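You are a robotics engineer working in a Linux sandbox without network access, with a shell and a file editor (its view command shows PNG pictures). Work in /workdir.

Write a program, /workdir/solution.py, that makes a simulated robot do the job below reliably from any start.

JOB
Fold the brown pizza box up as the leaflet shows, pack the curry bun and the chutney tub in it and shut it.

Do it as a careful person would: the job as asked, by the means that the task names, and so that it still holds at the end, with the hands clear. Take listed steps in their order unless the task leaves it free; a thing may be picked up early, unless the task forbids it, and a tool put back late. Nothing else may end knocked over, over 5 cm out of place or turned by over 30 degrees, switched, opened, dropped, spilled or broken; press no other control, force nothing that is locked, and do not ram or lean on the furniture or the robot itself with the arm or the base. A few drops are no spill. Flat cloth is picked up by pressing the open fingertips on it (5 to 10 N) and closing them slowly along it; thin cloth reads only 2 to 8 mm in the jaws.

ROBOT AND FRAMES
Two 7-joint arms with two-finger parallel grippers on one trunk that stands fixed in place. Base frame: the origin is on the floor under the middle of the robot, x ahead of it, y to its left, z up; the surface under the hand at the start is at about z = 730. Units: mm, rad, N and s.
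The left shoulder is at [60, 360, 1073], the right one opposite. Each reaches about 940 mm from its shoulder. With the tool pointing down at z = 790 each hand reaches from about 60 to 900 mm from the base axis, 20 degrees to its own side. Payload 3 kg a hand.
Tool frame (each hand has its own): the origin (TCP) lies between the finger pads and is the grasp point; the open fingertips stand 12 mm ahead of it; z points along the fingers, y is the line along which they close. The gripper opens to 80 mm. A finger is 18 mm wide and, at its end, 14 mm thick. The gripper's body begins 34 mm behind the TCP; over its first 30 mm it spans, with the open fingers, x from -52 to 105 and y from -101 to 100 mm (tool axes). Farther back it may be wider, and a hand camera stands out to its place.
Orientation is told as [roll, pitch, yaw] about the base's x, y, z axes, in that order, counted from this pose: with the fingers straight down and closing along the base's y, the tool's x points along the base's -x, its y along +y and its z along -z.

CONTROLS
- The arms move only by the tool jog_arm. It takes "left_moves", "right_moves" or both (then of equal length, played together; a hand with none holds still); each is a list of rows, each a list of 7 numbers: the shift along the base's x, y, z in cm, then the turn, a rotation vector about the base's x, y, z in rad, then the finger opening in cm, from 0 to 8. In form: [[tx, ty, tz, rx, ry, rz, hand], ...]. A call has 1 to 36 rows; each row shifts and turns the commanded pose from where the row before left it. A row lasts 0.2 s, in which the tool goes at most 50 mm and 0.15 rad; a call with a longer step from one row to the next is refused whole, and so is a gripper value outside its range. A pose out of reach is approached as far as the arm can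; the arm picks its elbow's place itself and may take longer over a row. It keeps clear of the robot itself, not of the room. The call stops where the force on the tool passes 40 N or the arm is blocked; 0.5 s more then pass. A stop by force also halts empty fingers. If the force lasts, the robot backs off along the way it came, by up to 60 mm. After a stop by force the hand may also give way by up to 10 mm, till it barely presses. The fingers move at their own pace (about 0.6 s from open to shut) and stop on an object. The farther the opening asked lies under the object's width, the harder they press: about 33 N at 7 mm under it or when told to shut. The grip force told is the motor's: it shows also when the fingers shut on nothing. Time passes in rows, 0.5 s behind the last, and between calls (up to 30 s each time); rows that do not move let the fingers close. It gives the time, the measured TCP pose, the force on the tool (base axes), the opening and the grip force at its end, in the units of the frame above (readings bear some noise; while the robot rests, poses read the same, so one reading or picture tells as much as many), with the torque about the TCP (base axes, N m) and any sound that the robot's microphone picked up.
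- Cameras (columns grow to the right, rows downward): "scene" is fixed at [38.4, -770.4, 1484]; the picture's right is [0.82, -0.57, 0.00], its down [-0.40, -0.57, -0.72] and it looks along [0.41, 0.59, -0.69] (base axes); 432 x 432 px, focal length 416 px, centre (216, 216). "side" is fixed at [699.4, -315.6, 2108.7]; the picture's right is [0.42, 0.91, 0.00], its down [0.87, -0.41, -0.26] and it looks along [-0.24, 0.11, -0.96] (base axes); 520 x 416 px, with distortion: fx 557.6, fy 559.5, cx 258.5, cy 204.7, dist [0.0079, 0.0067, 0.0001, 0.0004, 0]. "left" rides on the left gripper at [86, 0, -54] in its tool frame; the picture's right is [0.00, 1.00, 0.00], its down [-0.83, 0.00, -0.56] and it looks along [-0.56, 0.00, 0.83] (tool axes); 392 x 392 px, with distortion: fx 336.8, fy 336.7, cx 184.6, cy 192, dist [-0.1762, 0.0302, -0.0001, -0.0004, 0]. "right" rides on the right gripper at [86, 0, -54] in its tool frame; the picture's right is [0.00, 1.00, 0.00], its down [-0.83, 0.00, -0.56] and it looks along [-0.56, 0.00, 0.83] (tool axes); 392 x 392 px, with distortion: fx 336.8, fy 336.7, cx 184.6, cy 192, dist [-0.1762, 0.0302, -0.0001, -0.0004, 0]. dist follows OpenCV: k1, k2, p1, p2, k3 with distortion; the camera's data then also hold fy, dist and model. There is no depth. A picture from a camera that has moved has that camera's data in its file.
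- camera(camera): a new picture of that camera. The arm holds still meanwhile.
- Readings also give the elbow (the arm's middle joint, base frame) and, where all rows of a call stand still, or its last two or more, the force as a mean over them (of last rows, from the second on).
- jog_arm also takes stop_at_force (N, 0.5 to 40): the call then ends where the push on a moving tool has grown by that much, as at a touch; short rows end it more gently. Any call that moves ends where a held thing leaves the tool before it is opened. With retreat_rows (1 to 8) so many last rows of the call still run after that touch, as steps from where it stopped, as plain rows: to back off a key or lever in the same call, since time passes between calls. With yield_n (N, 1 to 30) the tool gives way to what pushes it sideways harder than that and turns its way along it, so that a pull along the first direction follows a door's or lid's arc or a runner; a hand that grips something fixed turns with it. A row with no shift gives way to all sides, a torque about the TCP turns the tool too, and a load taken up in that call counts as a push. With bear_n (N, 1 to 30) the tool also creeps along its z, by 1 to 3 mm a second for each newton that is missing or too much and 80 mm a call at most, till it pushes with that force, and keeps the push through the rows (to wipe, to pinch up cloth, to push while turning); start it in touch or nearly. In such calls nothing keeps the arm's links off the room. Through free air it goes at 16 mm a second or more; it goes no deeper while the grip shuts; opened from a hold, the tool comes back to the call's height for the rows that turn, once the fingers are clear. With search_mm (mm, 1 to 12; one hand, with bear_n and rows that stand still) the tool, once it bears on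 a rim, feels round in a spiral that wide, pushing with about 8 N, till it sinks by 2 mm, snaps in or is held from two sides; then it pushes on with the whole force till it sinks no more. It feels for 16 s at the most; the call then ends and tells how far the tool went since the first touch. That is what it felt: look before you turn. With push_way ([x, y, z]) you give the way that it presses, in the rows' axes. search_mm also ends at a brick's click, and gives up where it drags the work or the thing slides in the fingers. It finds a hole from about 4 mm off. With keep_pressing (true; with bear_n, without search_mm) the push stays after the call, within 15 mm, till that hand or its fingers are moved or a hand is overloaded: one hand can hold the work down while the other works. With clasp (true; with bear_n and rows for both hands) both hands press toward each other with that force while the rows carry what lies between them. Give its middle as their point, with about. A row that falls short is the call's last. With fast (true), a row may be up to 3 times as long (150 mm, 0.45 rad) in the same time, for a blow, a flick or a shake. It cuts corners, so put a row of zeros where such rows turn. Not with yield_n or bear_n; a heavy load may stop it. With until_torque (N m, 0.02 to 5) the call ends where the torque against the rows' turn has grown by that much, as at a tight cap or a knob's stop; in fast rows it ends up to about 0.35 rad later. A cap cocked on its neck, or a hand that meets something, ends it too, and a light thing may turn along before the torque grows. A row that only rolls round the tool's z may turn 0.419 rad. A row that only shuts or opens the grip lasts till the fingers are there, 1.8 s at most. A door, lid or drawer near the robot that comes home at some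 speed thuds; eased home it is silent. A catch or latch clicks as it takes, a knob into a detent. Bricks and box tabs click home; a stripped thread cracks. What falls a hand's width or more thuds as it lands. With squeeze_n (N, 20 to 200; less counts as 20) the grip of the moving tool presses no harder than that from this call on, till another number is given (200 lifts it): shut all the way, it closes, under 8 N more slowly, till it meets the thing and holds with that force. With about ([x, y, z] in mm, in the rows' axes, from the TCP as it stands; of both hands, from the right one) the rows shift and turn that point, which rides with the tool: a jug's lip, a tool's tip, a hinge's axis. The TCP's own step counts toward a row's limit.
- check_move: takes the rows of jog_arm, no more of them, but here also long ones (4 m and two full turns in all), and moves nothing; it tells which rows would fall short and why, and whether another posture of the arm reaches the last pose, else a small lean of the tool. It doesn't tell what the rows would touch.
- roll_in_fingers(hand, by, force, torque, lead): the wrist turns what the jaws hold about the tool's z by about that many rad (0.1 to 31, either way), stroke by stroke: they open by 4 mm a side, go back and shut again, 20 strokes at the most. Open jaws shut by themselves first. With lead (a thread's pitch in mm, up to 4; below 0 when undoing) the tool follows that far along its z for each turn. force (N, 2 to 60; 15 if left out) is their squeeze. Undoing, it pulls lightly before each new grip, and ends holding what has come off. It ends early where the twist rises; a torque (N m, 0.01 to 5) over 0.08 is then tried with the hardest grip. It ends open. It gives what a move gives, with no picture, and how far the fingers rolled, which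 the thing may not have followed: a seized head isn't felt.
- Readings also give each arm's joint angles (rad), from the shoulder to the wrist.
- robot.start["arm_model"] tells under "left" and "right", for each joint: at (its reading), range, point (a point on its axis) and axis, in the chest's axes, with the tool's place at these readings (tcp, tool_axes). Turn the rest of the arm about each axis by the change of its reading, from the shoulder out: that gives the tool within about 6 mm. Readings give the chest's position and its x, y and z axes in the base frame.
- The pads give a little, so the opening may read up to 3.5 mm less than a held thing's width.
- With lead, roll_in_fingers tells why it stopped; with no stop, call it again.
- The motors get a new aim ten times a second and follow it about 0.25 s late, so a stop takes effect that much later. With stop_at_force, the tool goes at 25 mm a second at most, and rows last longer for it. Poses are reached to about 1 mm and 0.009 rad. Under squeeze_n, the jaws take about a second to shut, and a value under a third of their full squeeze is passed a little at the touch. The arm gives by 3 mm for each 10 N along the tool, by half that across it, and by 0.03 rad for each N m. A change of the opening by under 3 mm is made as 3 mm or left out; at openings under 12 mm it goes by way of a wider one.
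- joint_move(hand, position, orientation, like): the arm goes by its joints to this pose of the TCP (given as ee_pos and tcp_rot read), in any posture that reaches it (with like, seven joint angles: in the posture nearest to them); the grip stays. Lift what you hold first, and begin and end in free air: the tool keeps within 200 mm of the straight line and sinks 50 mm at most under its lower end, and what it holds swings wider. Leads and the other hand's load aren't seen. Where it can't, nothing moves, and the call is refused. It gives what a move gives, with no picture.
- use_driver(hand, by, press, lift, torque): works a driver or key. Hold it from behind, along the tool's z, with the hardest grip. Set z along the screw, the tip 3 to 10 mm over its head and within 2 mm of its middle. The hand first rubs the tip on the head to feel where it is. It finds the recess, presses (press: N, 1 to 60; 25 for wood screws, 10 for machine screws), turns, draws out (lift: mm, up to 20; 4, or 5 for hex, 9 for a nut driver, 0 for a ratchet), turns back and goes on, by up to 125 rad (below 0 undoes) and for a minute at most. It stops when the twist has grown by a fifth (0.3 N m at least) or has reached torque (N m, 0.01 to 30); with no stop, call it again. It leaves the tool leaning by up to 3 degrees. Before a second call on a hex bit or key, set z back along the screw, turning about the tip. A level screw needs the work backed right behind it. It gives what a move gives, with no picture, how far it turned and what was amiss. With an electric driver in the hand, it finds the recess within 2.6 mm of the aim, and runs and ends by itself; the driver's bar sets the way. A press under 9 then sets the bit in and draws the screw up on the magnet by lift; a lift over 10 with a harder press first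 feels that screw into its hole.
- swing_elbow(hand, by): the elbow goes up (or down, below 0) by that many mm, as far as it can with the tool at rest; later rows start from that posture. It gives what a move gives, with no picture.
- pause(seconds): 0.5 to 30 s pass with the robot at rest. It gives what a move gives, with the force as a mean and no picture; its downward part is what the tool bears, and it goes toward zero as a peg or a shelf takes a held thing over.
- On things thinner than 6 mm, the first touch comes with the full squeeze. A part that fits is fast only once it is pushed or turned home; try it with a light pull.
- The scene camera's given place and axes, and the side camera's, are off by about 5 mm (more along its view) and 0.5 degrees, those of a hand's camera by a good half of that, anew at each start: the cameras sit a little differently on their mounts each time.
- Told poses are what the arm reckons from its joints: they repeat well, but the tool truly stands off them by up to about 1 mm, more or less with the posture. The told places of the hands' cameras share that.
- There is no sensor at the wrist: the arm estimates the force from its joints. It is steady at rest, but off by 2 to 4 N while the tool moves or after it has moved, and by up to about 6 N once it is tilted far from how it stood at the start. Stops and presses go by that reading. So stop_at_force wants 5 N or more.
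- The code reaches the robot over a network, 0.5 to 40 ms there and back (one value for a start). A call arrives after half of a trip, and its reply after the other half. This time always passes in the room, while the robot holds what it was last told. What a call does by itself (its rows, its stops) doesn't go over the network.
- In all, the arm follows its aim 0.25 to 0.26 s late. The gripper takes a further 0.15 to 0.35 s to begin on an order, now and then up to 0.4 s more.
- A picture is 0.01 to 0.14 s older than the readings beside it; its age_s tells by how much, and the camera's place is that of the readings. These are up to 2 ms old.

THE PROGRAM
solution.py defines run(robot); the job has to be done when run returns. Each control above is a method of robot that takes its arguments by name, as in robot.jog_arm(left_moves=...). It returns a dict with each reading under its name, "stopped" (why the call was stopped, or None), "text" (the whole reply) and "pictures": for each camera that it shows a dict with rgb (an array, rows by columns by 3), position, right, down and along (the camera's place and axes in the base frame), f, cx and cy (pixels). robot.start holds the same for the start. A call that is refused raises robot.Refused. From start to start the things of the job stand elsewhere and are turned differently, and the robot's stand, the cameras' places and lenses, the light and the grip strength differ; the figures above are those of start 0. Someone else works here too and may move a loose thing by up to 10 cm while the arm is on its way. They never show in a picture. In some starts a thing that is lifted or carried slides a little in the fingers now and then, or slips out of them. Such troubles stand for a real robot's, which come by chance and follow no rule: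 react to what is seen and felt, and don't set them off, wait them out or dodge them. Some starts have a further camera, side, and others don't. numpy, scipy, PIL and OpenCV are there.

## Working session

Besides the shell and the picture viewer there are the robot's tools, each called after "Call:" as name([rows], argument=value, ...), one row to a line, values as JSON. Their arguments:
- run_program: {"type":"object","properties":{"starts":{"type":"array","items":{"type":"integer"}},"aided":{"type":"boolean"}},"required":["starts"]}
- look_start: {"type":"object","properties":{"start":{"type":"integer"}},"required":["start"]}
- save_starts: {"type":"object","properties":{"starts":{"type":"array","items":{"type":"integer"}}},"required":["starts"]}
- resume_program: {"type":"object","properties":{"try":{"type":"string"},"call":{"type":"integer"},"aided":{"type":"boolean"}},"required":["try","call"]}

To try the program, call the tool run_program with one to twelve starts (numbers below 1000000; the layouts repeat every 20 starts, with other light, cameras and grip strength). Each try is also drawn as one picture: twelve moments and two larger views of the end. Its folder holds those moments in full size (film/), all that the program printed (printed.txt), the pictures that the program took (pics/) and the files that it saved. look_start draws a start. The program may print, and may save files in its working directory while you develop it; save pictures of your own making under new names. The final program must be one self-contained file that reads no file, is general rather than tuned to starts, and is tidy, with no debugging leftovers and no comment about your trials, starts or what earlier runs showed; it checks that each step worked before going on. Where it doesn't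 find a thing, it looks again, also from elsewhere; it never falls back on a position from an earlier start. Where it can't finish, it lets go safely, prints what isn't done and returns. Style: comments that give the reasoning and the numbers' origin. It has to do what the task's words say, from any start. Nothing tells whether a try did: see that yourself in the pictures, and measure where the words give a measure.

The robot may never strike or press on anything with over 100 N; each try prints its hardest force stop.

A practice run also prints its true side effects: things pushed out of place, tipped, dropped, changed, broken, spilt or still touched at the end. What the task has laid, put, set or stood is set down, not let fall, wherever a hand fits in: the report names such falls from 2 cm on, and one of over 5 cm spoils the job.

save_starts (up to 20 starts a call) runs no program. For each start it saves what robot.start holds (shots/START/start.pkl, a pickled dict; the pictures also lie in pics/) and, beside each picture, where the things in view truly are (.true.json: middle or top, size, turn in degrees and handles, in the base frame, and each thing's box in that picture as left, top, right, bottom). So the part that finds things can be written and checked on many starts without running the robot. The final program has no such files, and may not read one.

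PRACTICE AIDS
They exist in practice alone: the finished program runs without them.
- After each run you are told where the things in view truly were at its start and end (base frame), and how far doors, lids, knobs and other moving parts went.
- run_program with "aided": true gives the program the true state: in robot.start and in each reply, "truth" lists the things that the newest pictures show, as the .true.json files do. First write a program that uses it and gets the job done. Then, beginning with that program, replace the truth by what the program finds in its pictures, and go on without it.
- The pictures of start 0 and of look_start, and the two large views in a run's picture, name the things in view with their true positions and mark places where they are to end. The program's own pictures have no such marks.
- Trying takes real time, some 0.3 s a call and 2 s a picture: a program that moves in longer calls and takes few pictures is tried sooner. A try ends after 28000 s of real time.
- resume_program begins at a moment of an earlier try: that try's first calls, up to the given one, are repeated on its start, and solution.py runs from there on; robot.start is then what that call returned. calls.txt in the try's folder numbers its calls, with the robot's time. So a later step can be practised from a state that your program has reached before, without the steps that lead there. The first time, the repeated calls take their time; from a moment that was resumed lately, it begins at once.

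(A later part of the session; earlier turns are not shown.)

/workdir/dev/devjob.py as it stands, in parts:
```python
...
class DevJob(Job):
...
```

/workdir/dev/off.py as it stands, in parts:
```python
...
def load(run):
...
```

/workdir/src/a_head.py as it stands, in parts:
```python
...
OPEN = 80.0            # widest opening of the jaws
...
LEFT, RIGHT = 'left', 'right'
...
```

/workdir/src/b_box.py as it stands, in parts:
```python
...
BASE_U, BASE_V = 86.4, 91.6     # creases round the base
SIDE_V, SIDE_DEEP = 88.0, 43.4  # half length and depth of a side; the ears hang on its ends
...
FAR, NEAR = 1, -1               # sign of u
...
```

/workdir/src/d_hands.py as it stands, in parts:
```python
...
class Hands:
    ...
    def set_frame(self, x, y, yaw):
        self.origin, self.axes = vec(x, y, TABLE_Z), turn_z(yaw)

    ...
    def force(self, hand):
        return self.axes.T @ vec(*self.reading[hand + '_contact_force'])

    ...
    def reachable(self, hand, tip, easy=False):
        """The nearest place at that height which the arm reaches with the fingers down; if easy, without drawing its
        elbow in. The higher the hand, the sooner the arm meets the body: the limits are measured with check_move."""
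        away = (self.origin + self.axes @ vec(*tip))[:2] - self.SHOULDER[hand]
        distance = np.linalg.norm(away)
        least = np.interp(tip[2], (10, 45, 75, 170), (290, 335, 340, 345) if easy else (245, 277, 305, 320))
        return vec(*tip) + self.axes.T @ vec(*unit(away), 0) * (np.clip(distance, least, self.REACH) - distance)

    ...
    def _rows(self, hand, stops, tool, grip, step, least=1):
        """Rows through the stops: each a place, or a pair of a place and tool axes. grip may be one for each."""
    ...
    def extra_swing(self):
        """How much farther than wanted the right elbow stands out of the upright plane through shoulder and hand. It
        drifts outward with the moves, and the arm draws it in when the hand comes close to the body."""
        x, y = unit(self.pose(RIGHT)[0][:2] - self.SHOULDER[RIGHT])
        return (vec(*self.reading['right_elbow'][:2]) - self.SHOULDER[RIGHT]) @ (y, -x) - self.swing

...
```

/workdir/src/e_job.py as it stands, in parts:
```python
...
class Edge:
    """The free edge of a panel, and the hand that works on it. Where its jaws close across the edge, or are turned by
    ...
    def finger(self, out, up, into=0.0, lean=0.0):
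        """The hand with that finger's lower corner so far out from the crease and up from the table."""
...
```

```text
truly, parts that move: brown pizza box back wall turns from 90 (shut) to 0 (open) degrees: -0 at the start, -0.3 to 90.8 on the way, 88.5 at the end; brown pizza box left back ear turns from 90 (shut) to 0 (open) degrees: 0 at the start, 0 to 165 on the way, 94.1 at the end; brown pizza box lid turns from 90 (shut) to 0 (open) degrees: 0 at the start, -0.7 to 91.7 on the way, 91.7 at the end; brown pizza box left lid wing turns from 90 (shut) to 0 (open) degrees: 0 at the start, 0 to 157.6 on the way, 89.9 at the end; brown pizza box left side turns from 90 (shut) to 0 (open) degrees: 0 at the start, 0 to 116 on the way, 89 at the end; brown pizza box right back ear turns from 90 (shut) to 0 (open) degrees: 0 at the start, 0 to 159.7 on the way, 94.2 at the end; brown pizza box right lid wing turns from 90 (shut) to 0 (open) degrees: 0 at the start, 0 to 161.5 on the way, 96.8 at the end; brown pizza box right side turns from 90 (shut) to 0 (open) degrees: 0 at the start, 0 to 117.4 on the way, 89 at the end
The box is folded, packed and shut.

start 123: the program ran to its end; ended at 760 s after 392 calls; force stops 0; side effects: none; picture: runs/105_start123/film.png
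truly, at the start (base frame, mm): brown pizza box middle [376.0, -83.0, 731.0], turned 171.0 degrees; curry bun middle [407.0, 176.0, 757.0], turned 140.0 degrees; brown pizza box inside top [376.0, -85.0, 733.0], turned 171.0 degrees; chutney tub middle [478.0, 259.0, 757.0], turned 140.0 degrees; pizza box leaflet middle [675.0, -199.0, 863.0], turned -96.0 degrees; brown pizza box left back ear middle [465.0, -211.0, 731.0], turned to 0.0 degrees (shut 90.0, open 0.0); brown pizza box left side middle [483.0, -100.0, 731.0], turned to -0.0 degrees (shut 90.0, open 0.0); serving board middle [433.0, 206.0, 736.0], turned 140.0 degrees; brown pizza box left lid wing middle [438.0, -320.0, 731.0], turned to 0.0 degrees (shut 90.0, open 0.0); teal t-shirt middle [472.0, 590.0, 752.0], its own corners (two of the hem, then the upper outer ends) [[421.0, 567.0, 733.0], [476.0, 596.0, 732.0], [504.0, 528.0, 731.0], [428.0, 705.0, 731.0]], the middle of its top edge [517.0, 625.0, 732.0], 22% lying open; brown pizza box left front ear middle [501.0, 14.0, 732.0], turned to -0.0 degrees (shut 90.0, open 0.0); brown pizza box back wall middle [358.0, -195.0, 731.0], turned to 0.0 degrees (shut 90.0, open 0.0); brown pizza box lid middle [341.0, -302.0, 731.0], turned to 0.0 degrees (shut 90.0, open 0.0); hand mill leaflet middle [927.0, -370.0, 863.0], turned -90.0 degrees; brown pizza box inner wall middle [401.0, 78.0, 731.0], turned to 0.0 degrees (shut 90.0, open 0.0); brown pizza box front wall middle [394.0, 29.0, 732.0], turned to -0.0 degrees (shut 90.0, open 0.0)
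truly, at the end (base frame, mm): brown pizza box middle [397.0, -70.0, 731.0], turned -180.0 degrees; curry bun middle [371.0, -75.0, 748.0], turned 179.0 degrees; brown pizza box inside top [397.0, -72.0, 733.0], turned -180.0 degrees; chutney tub middle [439.0, -76.0, 747.0], turned 145.0 degrees; brown pizza box wall top middle [396.0, 19.0, 775.0], turned to 79.5 degrees (shut 90.0, open 0.0); brown pizza box front wall middle [396.0, 22.0, 753.0], turned to 89.4 degrees (shut 90.0, open 0.0); brown pizza box lid flap middle [397.0, 11.0, 758.0], turned to 88.1 degrees (shut 90.0, open 0.0); brown pizza box inner wall middle [397.0, 15.0, 755.0], turned to 99.4 degrees (shut 90.0, open 0.0); brown pizza box back wall middle [398.0, -162.0, 753.0], turned to 88.1 degrees (shut 90.0, open 0.0); brown pizza box right front ear middle [337.0, 18.0, 753.0], turned to 89.5 degrees (shut 90.0, open 0.0); brown pizza box left front ear middle [456.0, 19.0, 753.0], turned to 89.5 degrees (shut 90.0, open 0.0); brown pizza box right back ear middle [335.0, -157.0, 753.0], turned to 93.9 degrees (shut 90.0, open 0.0); brown pizza box left back ear middle [460.0, -156.0, 753.0], turned to 93.6 degrees (shut 90.0, open 0.0); brown pizza box lid middle [397.0, -76.0, 775.0], turned to 91.5 degrees (shut 90.0, open 0.0); serving board middle [437.0, 205.0, 736.0], turned 142.0 degrees; brown pizza box right lid wing middle [318.0, -74.0, 759.0], turned to 99.2 degrees (shut 90.0, open 0.0)
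truly, parts that move: brown pizza box left back ear turns from 90 (shut) to 0 (open) degrees: 0 at the start, 0 to 161.4 on the way, 93.6 at the end; brown pizza box left side turns from 90 (shut) to 0 (open) degrees: -0 at the start, -0 to 118.1 on the way, 88.9 at the end; brown pizza box left lid wing turns from 90 (shut) to 0 (open) degrees: 0 at the start, 0 to 161.1 on the way, 90.2 at the end; brown pizza box left front ear turns from 90 (shut) to 0 (open) degrees: -0 at the start, -0 to 127.1 on the way, 89.5 at the end; brown pizza box back wall turns from 90 (shut) to 0 (open) degrees: 0 at the start, -0.6 to 90.9 on the way, 88.1 at the end; brown pizza box lid turns from 90 (shut) to 0 (open) degrees: 0 at the start, -1 to 91.5 on the way, 91.5 at the end; brown pizza box inner wall turns from 90 (shut) to 0 (open) degrees: 0 at the start, -0.1 to 108.8 on the way, 99.4 at the end; brown pizza box front wall turns from 90 (shut) to 0 (open) degrees: -0 at the start, -0.1 to 98.3 on the way, 89.4 at the end
The box is folded, packed and shut.
```

```bash
cd /workdir; ls runs/105_start112/pics/*.png | tail -8 | tr '\n' ' '; python3 - <<'E'
import cv2, numpy as np, glob
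rows=[]
ims=[]
for s in range(112,124):
    fs=sorted(glob.glob(f'runs/105_start{s}/pics/*_left.png'), key=lambda f:int(f.split('/')[-1].split('_')[0]))
    a,b=cv2.imread(fs[-2]),cv2.imread(fs[-1])
    im=cv2.resize(np.hstack([a,b]),None,fx=.62,fy=.62,interpolation=cv2.INTER_AREA); cv2.putText(im,str(s),(5,20),0,.7,(255,255,255),2); ims.append(im)
cv2.imwrite('tmp/ov.png', np.vstack([np.hstack(ims[i:i+3]) for i in range(0,12,3)]))
E
```

```text
runs/105_start112/pics/391_left.png runs/105_start112/pics/393_left.png runs/105_start112/pics/408_left.png runs/105_start112/pics/410_left.png runs/105_start112/pics/413_left.png runs/105_start112/pics/414_right.png runs/105_start112/pics/431_left.png runs/105_start112/pics/432_right.png 
```

View /workdir/tmp/ov.png

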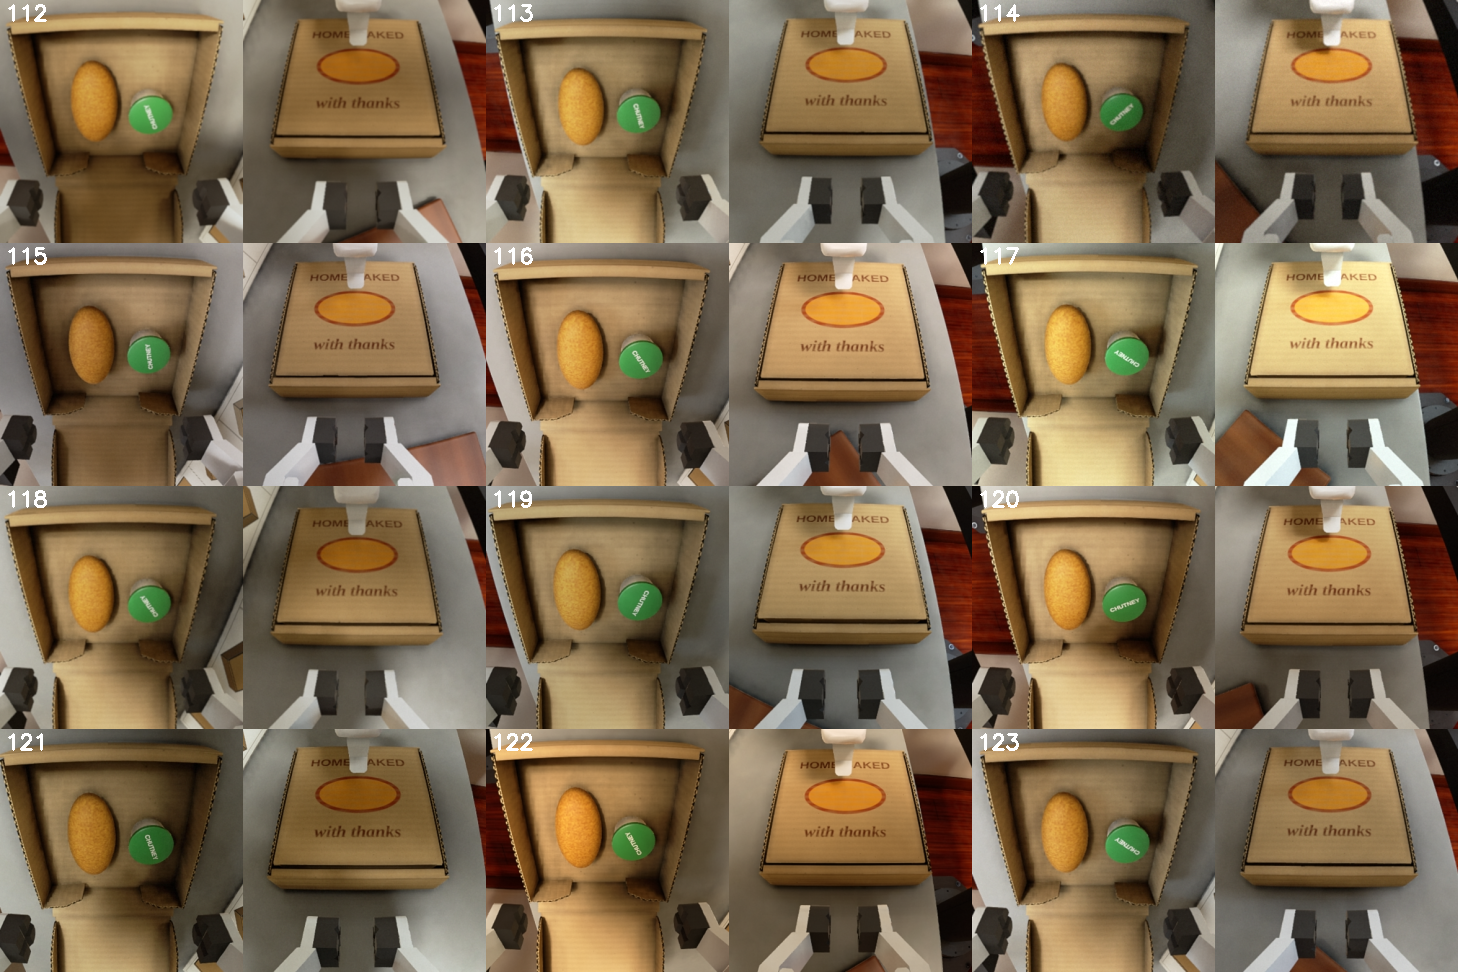

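View /workdir/runs/105_start119/film.png

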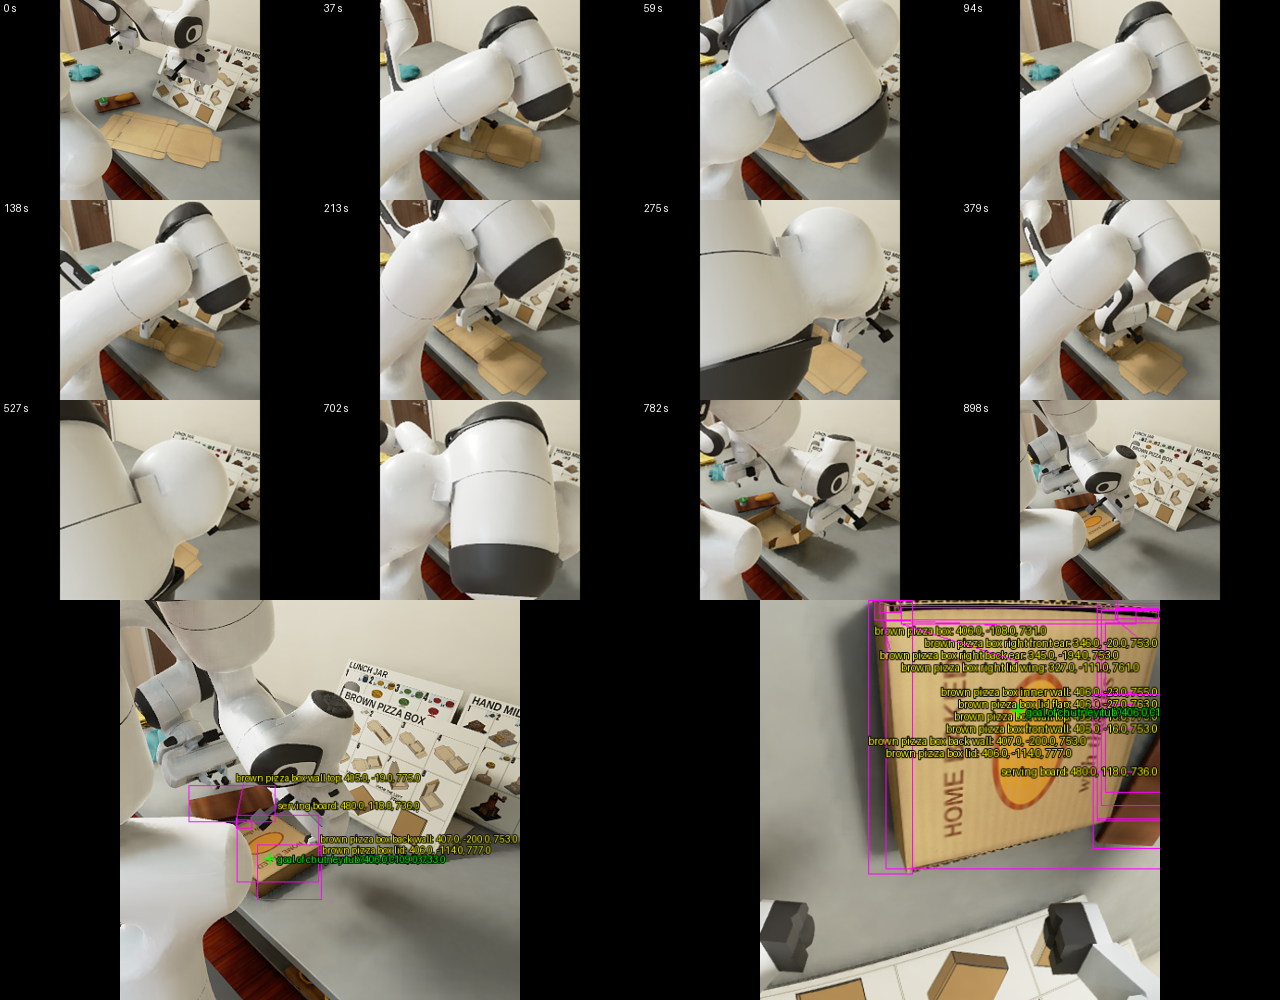

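```bash
cd /workdir && ls pics tmp | grep -i -E "leaf" ; ./mk until=far_side_up; sed -n 30,140p runs/105_start119/calls.txt | awk '{printf "%s:%s:%s ", $1,$2,substr($4,1,3)}'
```

```text
30:37.0:jog 31:37.8:jog 32:39.7:jog 33:40.6:jog 34:41.8:jog 35:43.1:jog 36:43.1:cam 37:44.1:jog 38:46.4:jog 39:48.3:jog 40:50.7:jog 41:51.6:jog 42:52.4:jog 43:53.8:jog 44:54.9:jog 45:56.7:jog 46:58.0:jog 47:59.3:jog 48:60.4:jog 49:61.7:joi 50:63.0:joi 51:64.3:jog 52:64.4:cam 53:64.4:cam 54:68.4:jog 55:68.4:cam 56:68.4:cam 57:70.0:jog 58:71.6:jog 59:72.9:jog 60:73.6:jog 61:76.0:jog 62:77.9:jog 63:80.2:jog 64:81.2:jog 65:81.9:jog 66:83.8:jog 67:84.8:jog 68:85.9:jog 69:87.2:jog 70:87.3:cam 71:89.8:jog 72:91.8:jog 73:94.3:jog 74:95.2:jog 75:96.0:jog 76:97.9:jog 77:99.0:jog 78:100.1:jog 79:101.6:jog 80:101.7:cam 81:104.2:jog 82:106.3:jog 83:108.7:jog 84:109.6:jog 85:110.3:jog 86:112.3:jog 87:113.2:jog 88:114.3:jog 89:115.7:jog 90:115.7:cam 91:116.7:jog 92:119.0:jog 93:120.9:jog 94:123.5:jog 95:124.4:jog 96:125.1:jog 97:127.1:jog 98:128.0:jog 99:129.3:jog 100:130.7:jog 101:130.8:cam 102:133.3:jog 103:138.4:jog 104:159.0:pau 105:161.3:jog 106:162.7:jog 107:162.7:cam 108:164.6:jog 109:165.9:jog 110:167.8:jog 111:171.0:jog 112:172.3:jog 113:174.7:jog 114:176.0:jog 115:179.7:jog 116:181.8:jog 117:183.2:jog 118:184.7:jog 119:184.8:cam 120:184.8:cam 121:187.0:jog 122:187.1:cam 123:187.1:cam 124:188.7:jog 125:190.2:jog 126:191.6:jog 127:192.3:jog 128:195.2:jog 129:195.9:jog 130:196.7:jog 131:198.8:jog 132:199.9:jog 133:201.0:jog 134:202.7:jog 135:204.4:joi 136:206.2:joi 137:207.2:joi 138:208.3:jog 139:208.4:cam 140:208.4:cam 
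```

Call:
run_program(starts=[119], aided=true)

```text
start 119: the program ran to its end; ended at 197 s after 110 calls; force stops 0; side effects: bun box is still touched; picture: runs/106_start119/film.png
truly, at the start (base frame, mm): brown pizza box middle [424.0, -155.0, 731.0], turned -152.0 degrees; curry bun middle [517.0, 104.0, 757.0], turned -110.0 degrees; brown pizza box inside top [425.0, -156.0, 733.0], turned -152.0 degrees; chutney tub middle [414.0, 142.0, 756.0], turned -110.0 degrees; brown pizza box lid middle [529.0, -350.0, 731.0], turned to 0.0 degrees (shut 90.0, open 0.0); serving board middle [480.0, 118.0, 736.0], turned -110.0 degrees; brown pizza box back wall middle [478.0, -255.0, 731.0], turned to -0.0 degrees (shut 90.0, open 0.0); brown pizza box left lid wing middle [617.0, -305.0, 731.0], turned to 0.0 degrees (shut 90.0, open 0.0); brown pizza box right lid wing middle [444.0, -399.0, 731.0], turned to 0.0 degrees (shut 90.0, open 0.0); brown pizza box left back ear middle [573.0, -203.0, 731.0], turned to 0.0 degrees (shut 90.0, open 0.0); brown pizza box lid flap middle [579.0, -441.0, 731.0], turned to 0.0 degrees (shut 90.0, open 0.0); brown pizza box right back ear middle [383.0, -305.0, 731.0], turned to 0.0 degrees (shut 90.0, open 0.0); brown pizza box left front ear middle [464.0, -2.0, 731.0], turned to -0.0 degrees (shut 90.0, open 0.0); pizza box leaflet middle [762.0, -167.0, 863.0], turned -89.0 degrees; brown pizza box left side middle [519.0, -103.0, 731.0], turned to 0.0 degrees (shut 90.0, open 0.0); brown pizza box right side middle [329.0, -206.0, 731.0], turned to 0.0 degrees (shut 90.0, open 0.0)
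truly, at the end (base frame, mm): brown pizza box middle [438.0, -196.0, 731.0], turned -178.0 degrees; curry bun middle [517.0, 104.0, 757.0], turned -110.0 degrees; brown pizza box inside top [438.0, -198.0, 733.0], turned -178.0 degrees; chutney tub middle [414.0, 142.0, 756.0], turned -110.0 degrees; brown pizza box back wall middle [442.0, -309.0, 732.0], turned to 0.4 degrees (shut 90.0, open 0.0); brown pizza box right side middle [343.0, -199.0, 751.0], turned to 67.0 degrees (shut 90.0, open 0.0); brown pizza box left side middle [532.0, -193.0, 752.0], turned to 70.9 degrees (shut 90.0, open 0.0); brown pizza box right back ear middle [347.0, -312.0, 751.0], turned to 0.1 degrees (shut 90.0, open 0.0); brown pizza box left back ear middle [535.0, -305.0, 752.0], turned to 0.3 degrees (shut 90.0, open 0.0); brown pizza box left front ear middle [528.0, -78.0, 752.0], turned to 0.3 degrees (shut 90.0, open 0.0); brown pizza box front wall middle [435.0, -83.0, 732.0], turned to 0.3 degrees (shut 90.0, open 0.0); brown pizza box lid middle [446.0, -417.0, 732.0], turned to -0.4 degrees (shut 90.0, open 0.0); brown pizza box wall top middle [434.0, -58.0, 732.0], turned to 0.0 degrees (shut 90.0, open 0.0); brown pizza box right front ear middle [340.0, -84.0, 751.0], turned to -0.0 degrees (shut 90.0, open 0.0); brown pizza box right lid wing middle [347.0, -423.0, 732.0], turned to 0.0 degrees (shut 90.0, open 0.0); brown pizza box inner wall middle [433.0, -33.0, 732.0], turned to 0.0 degrees (shut 90.0, open 0.0)
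truly, parts that move: brown pizza box lid turns from 90 (shut) to 0 (open) degrees: 0 at the start, -0.4 to 0.2 on the way, -0.4 at the end; brown pizza box back wall turns from 90 (shut) to 0 (open) degrees: -0 at the start, -0.2 to 0.4 on the way, 0.4 at the end; brown pizza box left lid wing turns from 90 (shut) to 0 (open) degrees: 0 at the start, 0 to 0 on the way, 0 at the end; brown pizza box right lid wing turns from 90 (shut) to 0 (open) degrees: 0 at the start, 0 to 0 on the way, 0 at the end; brown pizza box left back ear turns from 90 (shut) to 0 (open) degrees: 0 at the start, 0 to 0.3 on the way, 0.3 at the end; brown pizza box lid flap turns from 90 (shut) to 0 (open) degrees: 0 at the start, 0 to 0 on the way, 0 at the end; brown pizza box right back ear turns from 90 (shut) to 0 (open) degrees: 0 at the start, 0 to 0.1 on the way, 0.1 at the end; brown pizza box left front ear turns from 90 (shut) to 0 (open) degrees: -0 at the start, -0 to 0.3 on the way, 0.3 at the end
Not done: give the right arm room; fold the back ears in; fold the front ears in; fold the front wall up; lock the inner wall; set the back ears; bring the lid within reach; fold the near wing; fold the far wing; fold the flap; raise back wall and lid; pack the curry bun; pack the chutney tub; shut the box
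```

```bash
cd /workdir; cp solution.py tmp/dev_last.py; cp tmp/final_v2.py solution.py; cut -c1-170 runs/106_start119/log.txt | sed -n 22,140p
```

```text
    fit 0.94 err(0.9 -0.3 0.3)
    spot [ 442.  -199.9] [ 402.  -114.9] edge 282.0 {'curry bun': array([509. , 113.5,  34.4, 157.9]), 'chutney tub': array([412.4, 142.2,  14.1, -11. ])} [array([ 0.6,  
== draw the blank clear of the board t=20 elbows [array([ 241.,  300., 1338.]), array([ 189., -599., 1255.])]
== fold the near side up t=20 elbows [array([ 241.,  300., 1338.]), array([ 189., -599., 1255.])]
[21] look_from L(0.9 169.8 170.4) F(-1 0 -0) R(0.2 -51.8 90.3) F(1 -1 0)
[22] picture cam right
[23] picture cam left
    fit 0.87 0.2s err(-0.7 0.8 0.3)
[24] hold R(0.2 -53.7 12.3) F(-0 1 1)
[25] hold R(-0.0 -53.5 3.1) F(-2 -1 10)
[26] press R(-0.0 -53.5 2.9) F(-5 -3 25)
[27] press R(0.0 -53.4 2.9) F(-6 -3 28)
[28] descend L(-97.8 53.7 10.6) F(-1 -0 0) R(0.0 -53.4 2.9) F(-6 -3 28)
[29] drag_up L(-95.1 52.8 2.0) F(-0 1 6) R(0.2 -53.4 2.9) F(-6 -3 28)
[30] drag_up L(-87.6 52.4 1.9) F(-7 1 7) g79.9/0.9N R(0.2 -53.4 2.9) F(-5 -3 28)
[31] drag_up L(-86.6 52.4 1.9) F(-13 2 7) R(0.6 -53.4 3.0) F(-3 -3 27)
[32] drag_up L(-84.7 52.9 1.8) F(-16 3 7) R(2.0 -53.6 2.7) F(1 -3 26) box<426 -154 731 28/0>
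[33] drag_up L(-65.9 52.2 28.9) F(0 -1 -0) R(3.4 -53.3 2.7) F(5 -3 25) box<429 -153 731 27/0>
[34] drag_up L(-99.4 53.1 36.6) F(0 1 -0) R(3.4 -53.3 2.7) F(6 -3 25)
[35] rise L(-98.8 52.8 75.0) F(-0 1 0) R(3.3 -53.2 2.7) F(5 -3 25)
[36] look_from L(-0.5 130.4 169.9) F(0 0 -0) R(3.1 -53.1 2.7) F(4 -4 25)
[37] picture cam left
    fit 0.92 0.2s err(-1.9 2.0 -0.0) Rs -3/0
[38] press R(0.1 -53.8 2.7) F(4 -3 28)
[39] descend L(-96.9 52.4 10.1) F(-1 1 0) R(0.0 -53.8 2.7) F(4 -3 28)
[40] drag_up L(-95.9 52.9 1.7) F(-1 2 5) R(0.0 -53.8 2.7) F(4 -4 28)
[41] drag_up L(-87.4 52.8 2.0) F(-5 2 7) R(-0.1 -53.7 2.7) F(4 -3 28)
[42] drag_up L(-86.9 52.9 2.0) F(-12 0 4) R(0.1 -53.7 2.7) F(5 -3 28)
[43] drag_up L(-85.5 53.3 1.8) F(-16 1 4) R(0.6 -53.8 2.7) F(7 -3 27)
[44] drag_up L(-65.6 52.5 28.7) F(-0 1 -0) R(1.2 -53.5 2.9) F(8 -3 27) Rs=3 box<432 -152 731 26/0>
[45] drag_up L(-99.6 52.7 37.6) F(-0 -1 2) R(1.0 -53.4 2.9) F(8 -3 26)
[46] rise L(-99.4 53.5 75.1) F(-1 -0 -0) R(0.9 -53.4 2.9) F(7 -3 27)
[47] look_from L(0.3 129.7 170.2) F(-1 0 0) R(0.6 -53.3 3.1) F(6 -4 28)
[48] picture cam left
    fit 0.95 0.2s err(-0.7 0.8 -0.5) Rs 1/3
[49] descend L(-97.2 53.2 9.3) F(-1 1 -0) R(-1.6 -52.1 3.1) F(6 -2 28)
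[50] drag_up L(-95.7 52.4 2.1) F(-0 -0 3) R(-1.7 -52.1 3.1) F(6 -3 28)
[51] drag_up L(-88.1 52.3 1.9) F(-7 -0 5) R(-1.7 -52.1 3.1) F(6 -2 27)
[52] drag_up L(-87.8 52.4 1.9) F(-13 3 7) R(-1.7 -52.1 3.1) F(7 -3 27)
[53] drag_up L(-86.5 52.9 1.9) F(-15 1 5) R(-1.2 -52.2 3.1) F(9 -2 27)
[54] drag_up L(-73.5 53.8 29.8) F(-12 6 3) R(-0.4 -52.4 2.8) F(11 -2 26) Rs=42 box<434 -152 731 24/0>
[55] drag_up L(-99.9 52.7 37.2) F(-1 0 -0) R(-0.7 -52.4 2.8) F(10 -2 27) Rs=16
[56] rise L(-99.8 52.7 75.6) F(-1 -0 0) R(-0.9 -52.4 2.8) F(8 -2 26)
[57] look_from L(-0.2 129.7 169.8) F(-1 1 -0) R(-1.6 -52.1 2.9) F(7 -3 26)
[58] picture cam left
    fit 0.97 0.2s err(-0.8 1.7 -0.5) Rs 12/16
[59] descend L(-97.2 52.7 10.2) F(-1 -0 1) R(-2.5 -52.1 2.9) F(6 -2 29)
[60] bend L(-33.0 52.9 33.6) F(-11 3 4) R(-2.5 -52.1 2.9) F(8 -2 26) Rs=114
[61] wait L(-32.5 52.9 33.6) F(-11 3 6) R(-2.4 -52.3 2.9) F(7 -3 27)
[62] bend L(-86.6 53.7 76.1) F(-1 0 0) R(-2.5 -52.2 2.9) F(6 -3 28) Rs=67
[63] look_from L(-80.5 130.4 169.9) F(-1 -1 1) R(-2.6 -52.3 2.9) F(5 -3 28)
[64] picture cam left
    fit 0.97 0.3s err(0.0 1.0 0.3) Rs 64/67
== move the blank to free room t=105 elbows [array([ 180.,  303., 1371.]), array([ 292., -537., 1219.])]
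[65] release R(-6.9 -52.3 7.1) F(1 -2 1) box<430 -154 731 25/0>
[66] rise R(-7.2 -52.4 74.3) F(1 -1 -2)
[67] move_box R(0.7 -299.9 170.9) F(0 -1 -1)
[68] pinch_side L(-88.9 -0.8 14.8) F(-1 1 0)
[69] pinch_side L(-87.5 0.5 8.3) F(-0 -0 1)
[70] pinch_side L(-87.5 0.4 8.5) F(-1 1 0) g2.7/25.2N Rs=90 box<432 -153 732 24/0>
[71] move_box R(-0.7 -299.7 169.3) F(1 -0 -0)
[72] move_box L(355.2 -196.1 9.2) F(-1 -1 0) g2.7/25.0N box<441 -198 732 0/0>
[73] unpinch L(-87.0 0.1 8.5) F(0 -1 0) Rs=67
[74] unpinch L(-71.0 0.2 51.7) F(-0 -1 0)
[75] look_from L(-0.0 110.3 169.3) F(-0 0 -1) R(0.3 -300.2 170.4) F(1 -2 -1)
[76] picture cam left
[77] picture cam right
    fit 0.91 0.2s err(-0.2 -0.4 0.2)
== fold the far side up t=127 elbows [array([ 271.,  305., 1316.]), array([  15., -597., 1293.])]
[78] look_from L(0.5 168.8 171.1) F(-1 -0 0) R(-0.4 -55.1 89.9) F(1 -1 -0)
[79] picture cam right
[80] picture cam left
    fit 0.88 0.2s err(-1.6 0.4 -0.1)
[81] hold R(0.0 -51.2 12.3) F(2 -1 -1)
[82] hold R(0.3 -53.3 3.1) F(-0 -2 10)
[83] press R(0.3 -53.3 2.9) F(-3 -5 26)
[84] press R(0.3 -53.3 2.9) F(-3 -6 29)
[85] descend L(96.8 53.5 10.6) F(-0 0 -0) R(0.4 -53.2 2.9) F(-3 -5 29)
[86] drag_up L(96.9 53.2 2.2) F(-3 1 5) R(0.4 -53.2 2.9) F(-3 -5 29)
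[87] drag_up L(90.0 54.7 2.1) F(11 -0 2) R(-0.2 -52.3 2.7) F(-4 -5 29)
[88] drag_up L(88.8 55.8 2.1) F(13 1 3) R(-0.9 -51.9 2.9) F(-6 -5 30)
[89] drag_up L(86.7 56.9 1.8) F(15 3 2) g80.1/0.9N R(-1.6 -51.6 2.8) F(-9 -4 30) box<438 -197 731 1/0>
[90] drag_up L(66.4 53.2 28.2) F(-0 -0 1) R(-1.5 -51.2 2.8) F(-8 -3 29) Ls=9
[91] drag_up L(99.8 53.4 36.8) F(-1 1 -1) R(-1.2 -51.2 2.8) F(-8 -3 29)
[92] rise L(99.8 53.6 75.0) F(1 -0 1) R(-0.9 -51.0 3.2) F(-7 -3 29)
[93] look_from L(0.4 129.9 169.5) F(0 -0 2) R(-0.7 -51.0 3.2) F(-6 -3 28)
[94] picture cam left
    fit 0.98 0.2s err(-1.6 0.9 0.2) Ls 5/9
[95] descend L(96.0 51.6 10.6) F(-1 0 1) R(0.5 -53.5 3.2) F(-6 -2 29)
[96] drag_up L(96.5 54.0 2.1) F(-4 2 4) R(0.6 -53.4 3.2) F(-5 -2 28)
[97] drag_up L(90.5 54.8 2.1) F(12 -0 3) R(0.4 -53.4 3.2) F(-6 -1 29)
[98] drag_up L(88.5 56.0 2.1) F(15 1 3) g80.1/1.0N R(-0.2 -53.2 3.2) F(-8 -2 30)
[99] drag_up L(87.0 57.1 2.0) F(17 2 2) R(-0.9 -53.2 2.8) F(-10 -2 30)
[100] drag_up L(71.8 56.8 29.9) F(6 1 2) R(-0.9 -53.2 2.7) F(-10 -2 29) Ls=53
[101] drag_up L(99.6 54.6 36.8) F(-1 -0 0) R(-0.6 -53.2 2.8) F(-8 -1 29) Ls=23
[102] rise L(100.2 54.8 74.6) F(-2 0 1) R(-0.3 -53.0 2.8) F(-7 -1 28)
[103] look_from L(0.5 129.8 169.7) F(-1 0 1) R(-0.0 -53.0 2.8) F(-7 -0 29)
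[104] picture cam left
    fit 0.98 0.2s err(-2.5 0.0 -0.4) Ls 20/22
[105] descend L(95.0 53.0 10.7) F(0 -1 1) R(1.7 -52.4 2.8) F(-6 -0 28)
[106] bend L(33.5 53.0 33.2) F(10 -1 1) g79.9/0.9N R(1.8 -52.4 2.7) F(-6 -1 28) Ls=120
[107] wait R(1.4 -52.4 2.8) F(-7 -1 29)
[108] bend L(85.9 52.6 75.2) F(-1 0 -0) R(1.6 -52.4 2.8) F(-6 -1 28) Ls=71
[109] look_from L(79.7 129.3 169.6) F(-1 -0 1) R(1.8 -52.4 2.8) F(-7 -2 29)
[110] picture cam left
    fit 0.95 0.3s err(-1.7 1.4 -0.3) Ls 67/71
real time 457 s
```

```bash
cd /workdir && cat > tmp/probe_t.py <<'E'

def run(robot):
    spy = Spy(robot); job = DevJob(spy); spy.hands = H = job.hands; spy.fits = []
    r = robot.start
    for h in (LEFT, RIGHT):
        log(h, r[h + '_ee_pos'], r[h + '_tcp_rot'], r[h + '_elbow'], r[h + '_joint angles'], r[h + '_contact_force'])
    log('extra swing', H.extra_swing())
    r = robot.camera(camera='scene'); T = {t['name']: t for t in r['truth']}
    for c in ('left', 'right'):
        T.update({t['name']: t for t in robot.camera(camera=c)['truth']})
    b = T['brown pizza box']; log(b['centre'], b['yaw'])
    H.set_frame(*b['centre'][:2], (b['yaw'] + 360) % 360 - 180)
    log('tips', H.tip(LEFT), H.tip(RIGHT))
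    edge = Edge(('side', FAR), LEFT, (BASE_U, 53), (1, 0), SIDE_DEEP)
    tip, tool = edge.finger(SIDE_DEEP + 7, 8)
    stops = [H.reachable(LEFT, (*tip[:2], w)) for w in (75, 48)] + [tip]
    rows = H._rows(LEFT, stops, tool, OPEN, 30)
    log(robot.check_move(left_moves=rows)['text'])
    for row in rows:
        r = robot.jog_arm(left_moves=[row]); H.reading = r
        log(H.tip(LEFT), H.force(LEFT), H.force(RIGHT), r['left_elbow'], r['stopped'], [v for k, v in r.items() if 'reach' in k])
        if r['stopped']: break
    robot.camera(camera='scene')
    try: robot.camera(camera='side')
    except Exception: pass
E
./mk extra=tmp/probe_t.py
```

```text
(no output)
```

Call:
resume_program(try="105_start119", call=127, aided=true)

```text
start 119: the program ran to its end; ended at 199 s after 12 calls; force stops 2, the hardest at 40 N; side effects: bun box is still touched; picture: runs/107_start119/film.png
truly, at the start (base frame, mm): brown pizza box middle [424.0, -155.0, 731.0], turned -152.0 degrees; curry bun middle [517.0, 104.0, 757.0], turned -110.0 degrees; brown pizza box inside top [425.0, -156.0, 733.0], turned -152.0 degrees; chutney tub middle [414.0, 142.0, 756.0], turned -110.0 degrees; brown pizza box lid middle [529.0, -350.0, 731.0], turned to 0.0 degrees (shut 90.0, open 0.0); serving board middle [480.0, 118.0, 736.0], turned -110.0 degrees; brown pizza box back wall middle [478.0, -255.0, 731.0], turned to -0.0 degrees (shut 90.0, open 0.0); brown pizza box left lid wing middle [617.0, -305.0, 731.0], turned to 0.0 degrees (shut 90.0, open 0.0); brown pizza box right lid wing middle [444.0, -399.0, 731.0], turned to 0.0 degrees (shut 90.0, open 0.0); brown pizza box left back ear middle [573.0, -203.0, 731.0], turned to 0.0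 degrees (shut 90.0, open 0.0); brown pizza box lid flap middle [579.0, -441.0, 731.0], turned to 0.0 degrees (shut 90.0, open 0.0); brown pizza box right back ear middle [383.0, -305.0, 731.0], turned to 0.0 degrees (shut 90.0, open 0.0); brown pizza box left front ear middle [464.0, -2.0, 731.0], turned to -0.0 degrees (shut 90.0, open 0.0); pizza box leaflet middle [762.0, -167.0, 863.0], turned -89.0 degrees; brown pizza box left side middle [519.0, -103.0, 731.0], turned to 0.0 degrees (shut 90.0, open 0.0); brown pizza box right side middle [329.0, -206.0, 731.0], turned to 0.0 degrees (shut 90.0, open 0.0)
truly, at the end (base frame, mm): brown pizza box middle [440.0, -199.0, 731.0], turned 180.0 degrees; curry bun middle [517.0, 104.0, 757.0], turned -110.0 degrees; brown pizza box inside top [440.0, -201.0, 733.0], turned 180.0 degrees; chutney tub middle [414.0, 142.0, 756.0], turned -110.0 degrees; brown pizza box back wall middle [440.0, -313.0, 732.0], turned to 0.1 degrees (shut 90.0, open 0.0); brown pizza box left side middle [548.0, -199.0, 732.0], turned to 0.2 degrees (shut 90.0, open 0.0); brown pizza box left front ear middle [548.0, -84.0, 732.0], turned to 0.3 degrees (shut 90.0, open 0.0); brown pizza box right side middle [345.0, -199.0, 751.0], turned to 67.3 degrees (shut 90.0, open 0.0); brown pizza box right back ear middle [345.0, -312.0, 751.0], turned to 0.4 degrees (shut 90.0, open 0.0); brown pizza box left back ear middle [547.0, -312.0, 732.0], turned to 0.3 degrees (shut 90.0, open 0.0); brown pizza box front wall middle [440.0, -86.0, 732.0], turned to 0.4 degrees (shut 90.0, open 0.0); brown pizza box wall top middle [440.0, -61.0, 732.0], turned to -0.0 degrees (shut 90.0, open 0.0); brown pizza box inner wall middle [440.0, -37.0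, 732.0], turned to -0.0 degrees (shut 90.0, open 0.0); brown pizza box lid middle [439.0, -421.0, 732.0], turned to -0.1 degrees (shut 90.0, open 0.0); brown pizza box right front ear middle [345.0, -84.0, 751.0], turned to 0.0 degrees (shut 90.0, open 0.0); brown pizza box left lid wing middle [538.0, -424.0, 732.0], turned to 0.0 degrees (shut 90.0, open 0.0)
truly, parts that move: brown pizza box lid turns from 90 (shut) to 0 (open) degrees: 0 at the start, -0.2 to 0.2 on the way, -0.1 at the end; brown pizza box back wall turns from 90 (shut) to 0 (open) degrees: -0 at the start, -0.3 to 0.3 on the way, 0.1 at the end; brown pizza box left lid wing turns from 90 (shut) to 0 (open) degrees: 0 at the start, 0 to 0 on the way, 0 at the end; brown pizza box right lid wing turns from 90 (shut) to 0 (open) degrees: 0 at the start, 0 to 0 on the way, 0 at the end; brown pizza box left back ear turns from 90 (shut) to 0 (open) degrees: 0 at the start, 0 to 0.3 on the way, 0.3 at the end; brown pizza box lid flap turns from 90 (shut) to 0 (open) degrees: 0 at the start, 0 to 0 on the way, 0 at the end; brown pizza box right back ear turns from 90 (shut) to 0 (open) degrees: 0 at the start, 0 to 0.4 on the way, 0.4 at the end; brown pizza box left front ear turns from 90 (shut) to 0 (open) degrees: -0 at the start, -0 to 0.3 on the way, 0.3 at the end
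```

```bash
cd /workdir && cp tmp/final_v2.py solution.py; cat runs/107_start119/log.txt runs/107_start119/printed.txt | cut -c1-330; ls runs/107_start119/pics
```

```text
left [440.0, -26.7, 912.3] [-0.002, 0.002, -1.571] [79.0, 171.9, 1339.1] [-1.278, -0.459, 2.056, 2.21, 0.579, 0.798, -1.176] [-0.6, 0.0, 0.9]
right [440.4, -249.6, 744.7] [0.0, 0.004, 1.571] [269.1, -527.0, 1260.0] [2.215, -0.791, -2.206, 2.524, -1.459, 0.618, -0.3] [-3.8, -6.1, 27.6]
extra swing -26.337445847800012
[439.0, -198.0, 731.0] -180.0
tips [  1.  171.3 170.3] [  1.4 -51.6   2.7]
left hand would fall short: row 6, 8, 9 (row 6: the arm would meet the other arm; short by 10.0 mm and 0.0 rad; another posture of the arm reaches the last pose)
[ 16.9 151.7 154.2] [-0.6  0.1  0.4] [-4.4 -6.9 31.7] [89.0, 145.8, 1317.9] None []
[ 32.8 131.4 138.2] [-0.9  0.3  0.6] [-4.1 -6.8 30.7] [102.0, 125.8, 1296.1] None []
[ 50.  112.6 122. ] [-0.7 -0.7 -0.3] [-4.1 -6.1 30.8] [117.0, 107.9, 1273.0] None []
[ 65.4  92.1 106.1] [-0.7  1.2  0.7] [-3.9 -6.6 30.9] [132.1, 95.0, 1249.9] None []
[81.2 71.9 90.7] [-0.4 -0.6  0.5] [-4.  -6.7 31.4] [149.0, 85.0, 1225.2] None []
[93.9 53.4 73.9] [-0.9  0.  -0.6] [ 0.  -0.2 -1.5] [213.0, 118.0, 1231.0] stopped in row 1 (right hand): the force on the tool passed its limit at 40 N (the readings are from after the stop) (hand on the other arm); the commanded pose is now the measured one []
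155_scene.json
155_scene.png
156_left.json
156_left.png
157_right.json
157_right.png
165_scene.json
165_scene.png
166_side.json
166_side.png
```

```bash
cd /workdir; cmp solution.py tmp/final_v2.py; cat > tmp/sw.py <<'E'
import pickle, glob, re, numpy as np
def swing(r, h):
    S = np.array([60, 360 if h == 'left' else -360]); d = np.array(r[h + '_ee_pos'][:2]) - S; x, y = d / np.linalg.norm(d)
    return (np.array(r[h + '_elbow'][:2]) - S) @ (y, -x) * (1 if h == 'right' else -1)
st = {}
for d in sorted(glob.glob('runs/09[4-6]*') + glob.glob('runs/103*') + glob.glob('runs/106*')):
    try: shots = {s['n']: s for s in pickle.load(open(d + '/shots.pkl', 'rb'))}
    except Exception: continue
    step, last = None, None
    for l in open(d + '/log.txt'):
        if l.startswith('=='):
            if step and last: st.setdefault(step, []).append((round(swing(last, 'left')), round(swing(last, 'right')), d[5:].replace('_start', 's')))
            step = l[3:].split(' t=')[0]
        m = re.match(r'\[(\d+)\] picture', l)
        if m and int(m[1]) in shots: last = shots[int(m[1])]['reading']
for k, v in st.items():
    L = sorted(a for a, _, _ in v); R = sorted(b for _, b, _ in v)
    print(f'{k:36s} n={len(v)} L', L[:5], L[len(L)//2], L[-1], ' R', R[:2], R[len(R)//2], R[-1])
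E
python3 tmp/sw.py; grep -h "other arm" runs/09[4-9]*/log.txt runs/10*/printed.txt | cut -c1-210 | head -20
```

```text
find the blank                       n=39 L [76, 76, 87, 103, 105] 131 152  R [115, 121] 225 254
draw the blank clear of the board    n=39 L [76, 76, 87, 103, 105] 130 152  R [115, 121] 225 254
fold the near side up                n=39 L [-145, -105, -89, -78, -77] 103 143  R [202, 214] 244 262
move the blank to free room          n=39 L [-82, -77, 38, 57, 60] 111 132  R [210, 219] 238 252
fold the far side up                 n=36 L [27, 67, 78, 84, 88] 117 127  R [173, 186] 233 251
fold the back ears in                n=35 L [106, 107, 115, 131, 132] 138 151  R [161, 163] 216 233
fold the front ears in               n=35 L [-111, 42, 53, 58, 69] 110 135  R [203, 203] 223 248
fold the front wall up               n=33 L [-136, -48, -37, 23, 39] 99 134  R [202, 203] 221 248
lock the inner wall                  n=30 L [-85, 31, 35, 64, 86] 116 137  R [-104, 172] 196 222
set the back ears                    n=30 L [-132, -131, 112, 124, 130] 139 149  R [202, 204] 227 244
bring the lid within reach           n=30 L [-132, -131, -60, 74, 75] 108 144  R [210, 212] 241 254
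fold the near wing                   n=30 L [-111, -108, -92, 116, 121] 129 135  R [220, 231] 247 264
fold the far wing                    n=30 L [104, 107, 108, 108, 108] 110 122  R [224, 228] 251 262
fold the flap                        n=30 L [-32, 43, 55, 59, 59] 71 112  R [87, 92] 111 150
raise back wall and lid              n=30 L [-90, -40, -37, 29, 38] 64 103  R [58, 58] 80 88
pack the curry bun                   n=30 L [-102, -101, -96, -94, 98] 129 161  R [58, 64] 80 88
pack the chutney tub                 n=30 L [-98, -95, -84, -83, -75] 138 195  R [58, 64] 80 88
give the right arm room              n=12 L [67, 96, 102, 111, 116] 119 123  R [187, 225] 233 243
[169] unpinch R(-82.3 -65.5 35.3) F(-0 -1 -1) SHORT row 3 (row 3: the arm would meet the other arm; short by 3.0 mm and 0.0 rad)
!! lock the inner wall Failed('right hand out of reach, approached as far as the arm can: row 3 (row 3: the arm would meet the other arm; short by 3.0 mm and 0.0 rad)')
[263] descend L(83.4 -173.5 34.1) F(0 1 -1) R(-7.4 -268.5 2.8) F(-7 -6 29) SHORT row 7 (row 7: the arm would meet the other arm; short by 5.0 mm and 0.0 rad)
!! fold the far wing Failed('left hand out of reach, approached as far as the arm can: row 7 (row 7: the arm would meet the other arm; short by 5.0 mm and 0.0 rad)')
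[266] lift L(84.7 -174.5 42.2) F(0 0 0) R(-6.1 -269.4 3.2) F(1 -1 -1) SHORT row 1 (row 1: the arm would meet the other arm; short by 15.0 mm and 0.0 rad)
[267] lift L(84.5 -173.8 47.8) F(-0 0 -1) R(-7.0 -269.4 9.5) F(1 -1 -1) SHORT row 1 (row 1: the arm would meet the other arm; short by 12.0 mm and 0.0 rad)
Could not fold the far side up: stopped in row 8 (right hand): the arm was blocked (hand on the other arm); the commanded pose is now the measured one
A hand could not draw back: right hand out of reach, approached as far as the arm can: row 1 (row 1: the arm would meet the other arm; short by 18.0 mm and 0.0 rad)
A hand could not draw back: right hand out of reach, approached as far as the arm can: row 1 (row 1: the arm would meet the other arm; short by 19.0 mm and 0.0 rad)
Could not fold the far wing: left hand out of reach, approached as far as the arm can: row 1 (row 1: the arm would meet the other arm; short by 4.0 mm and 0.0 rad)
```

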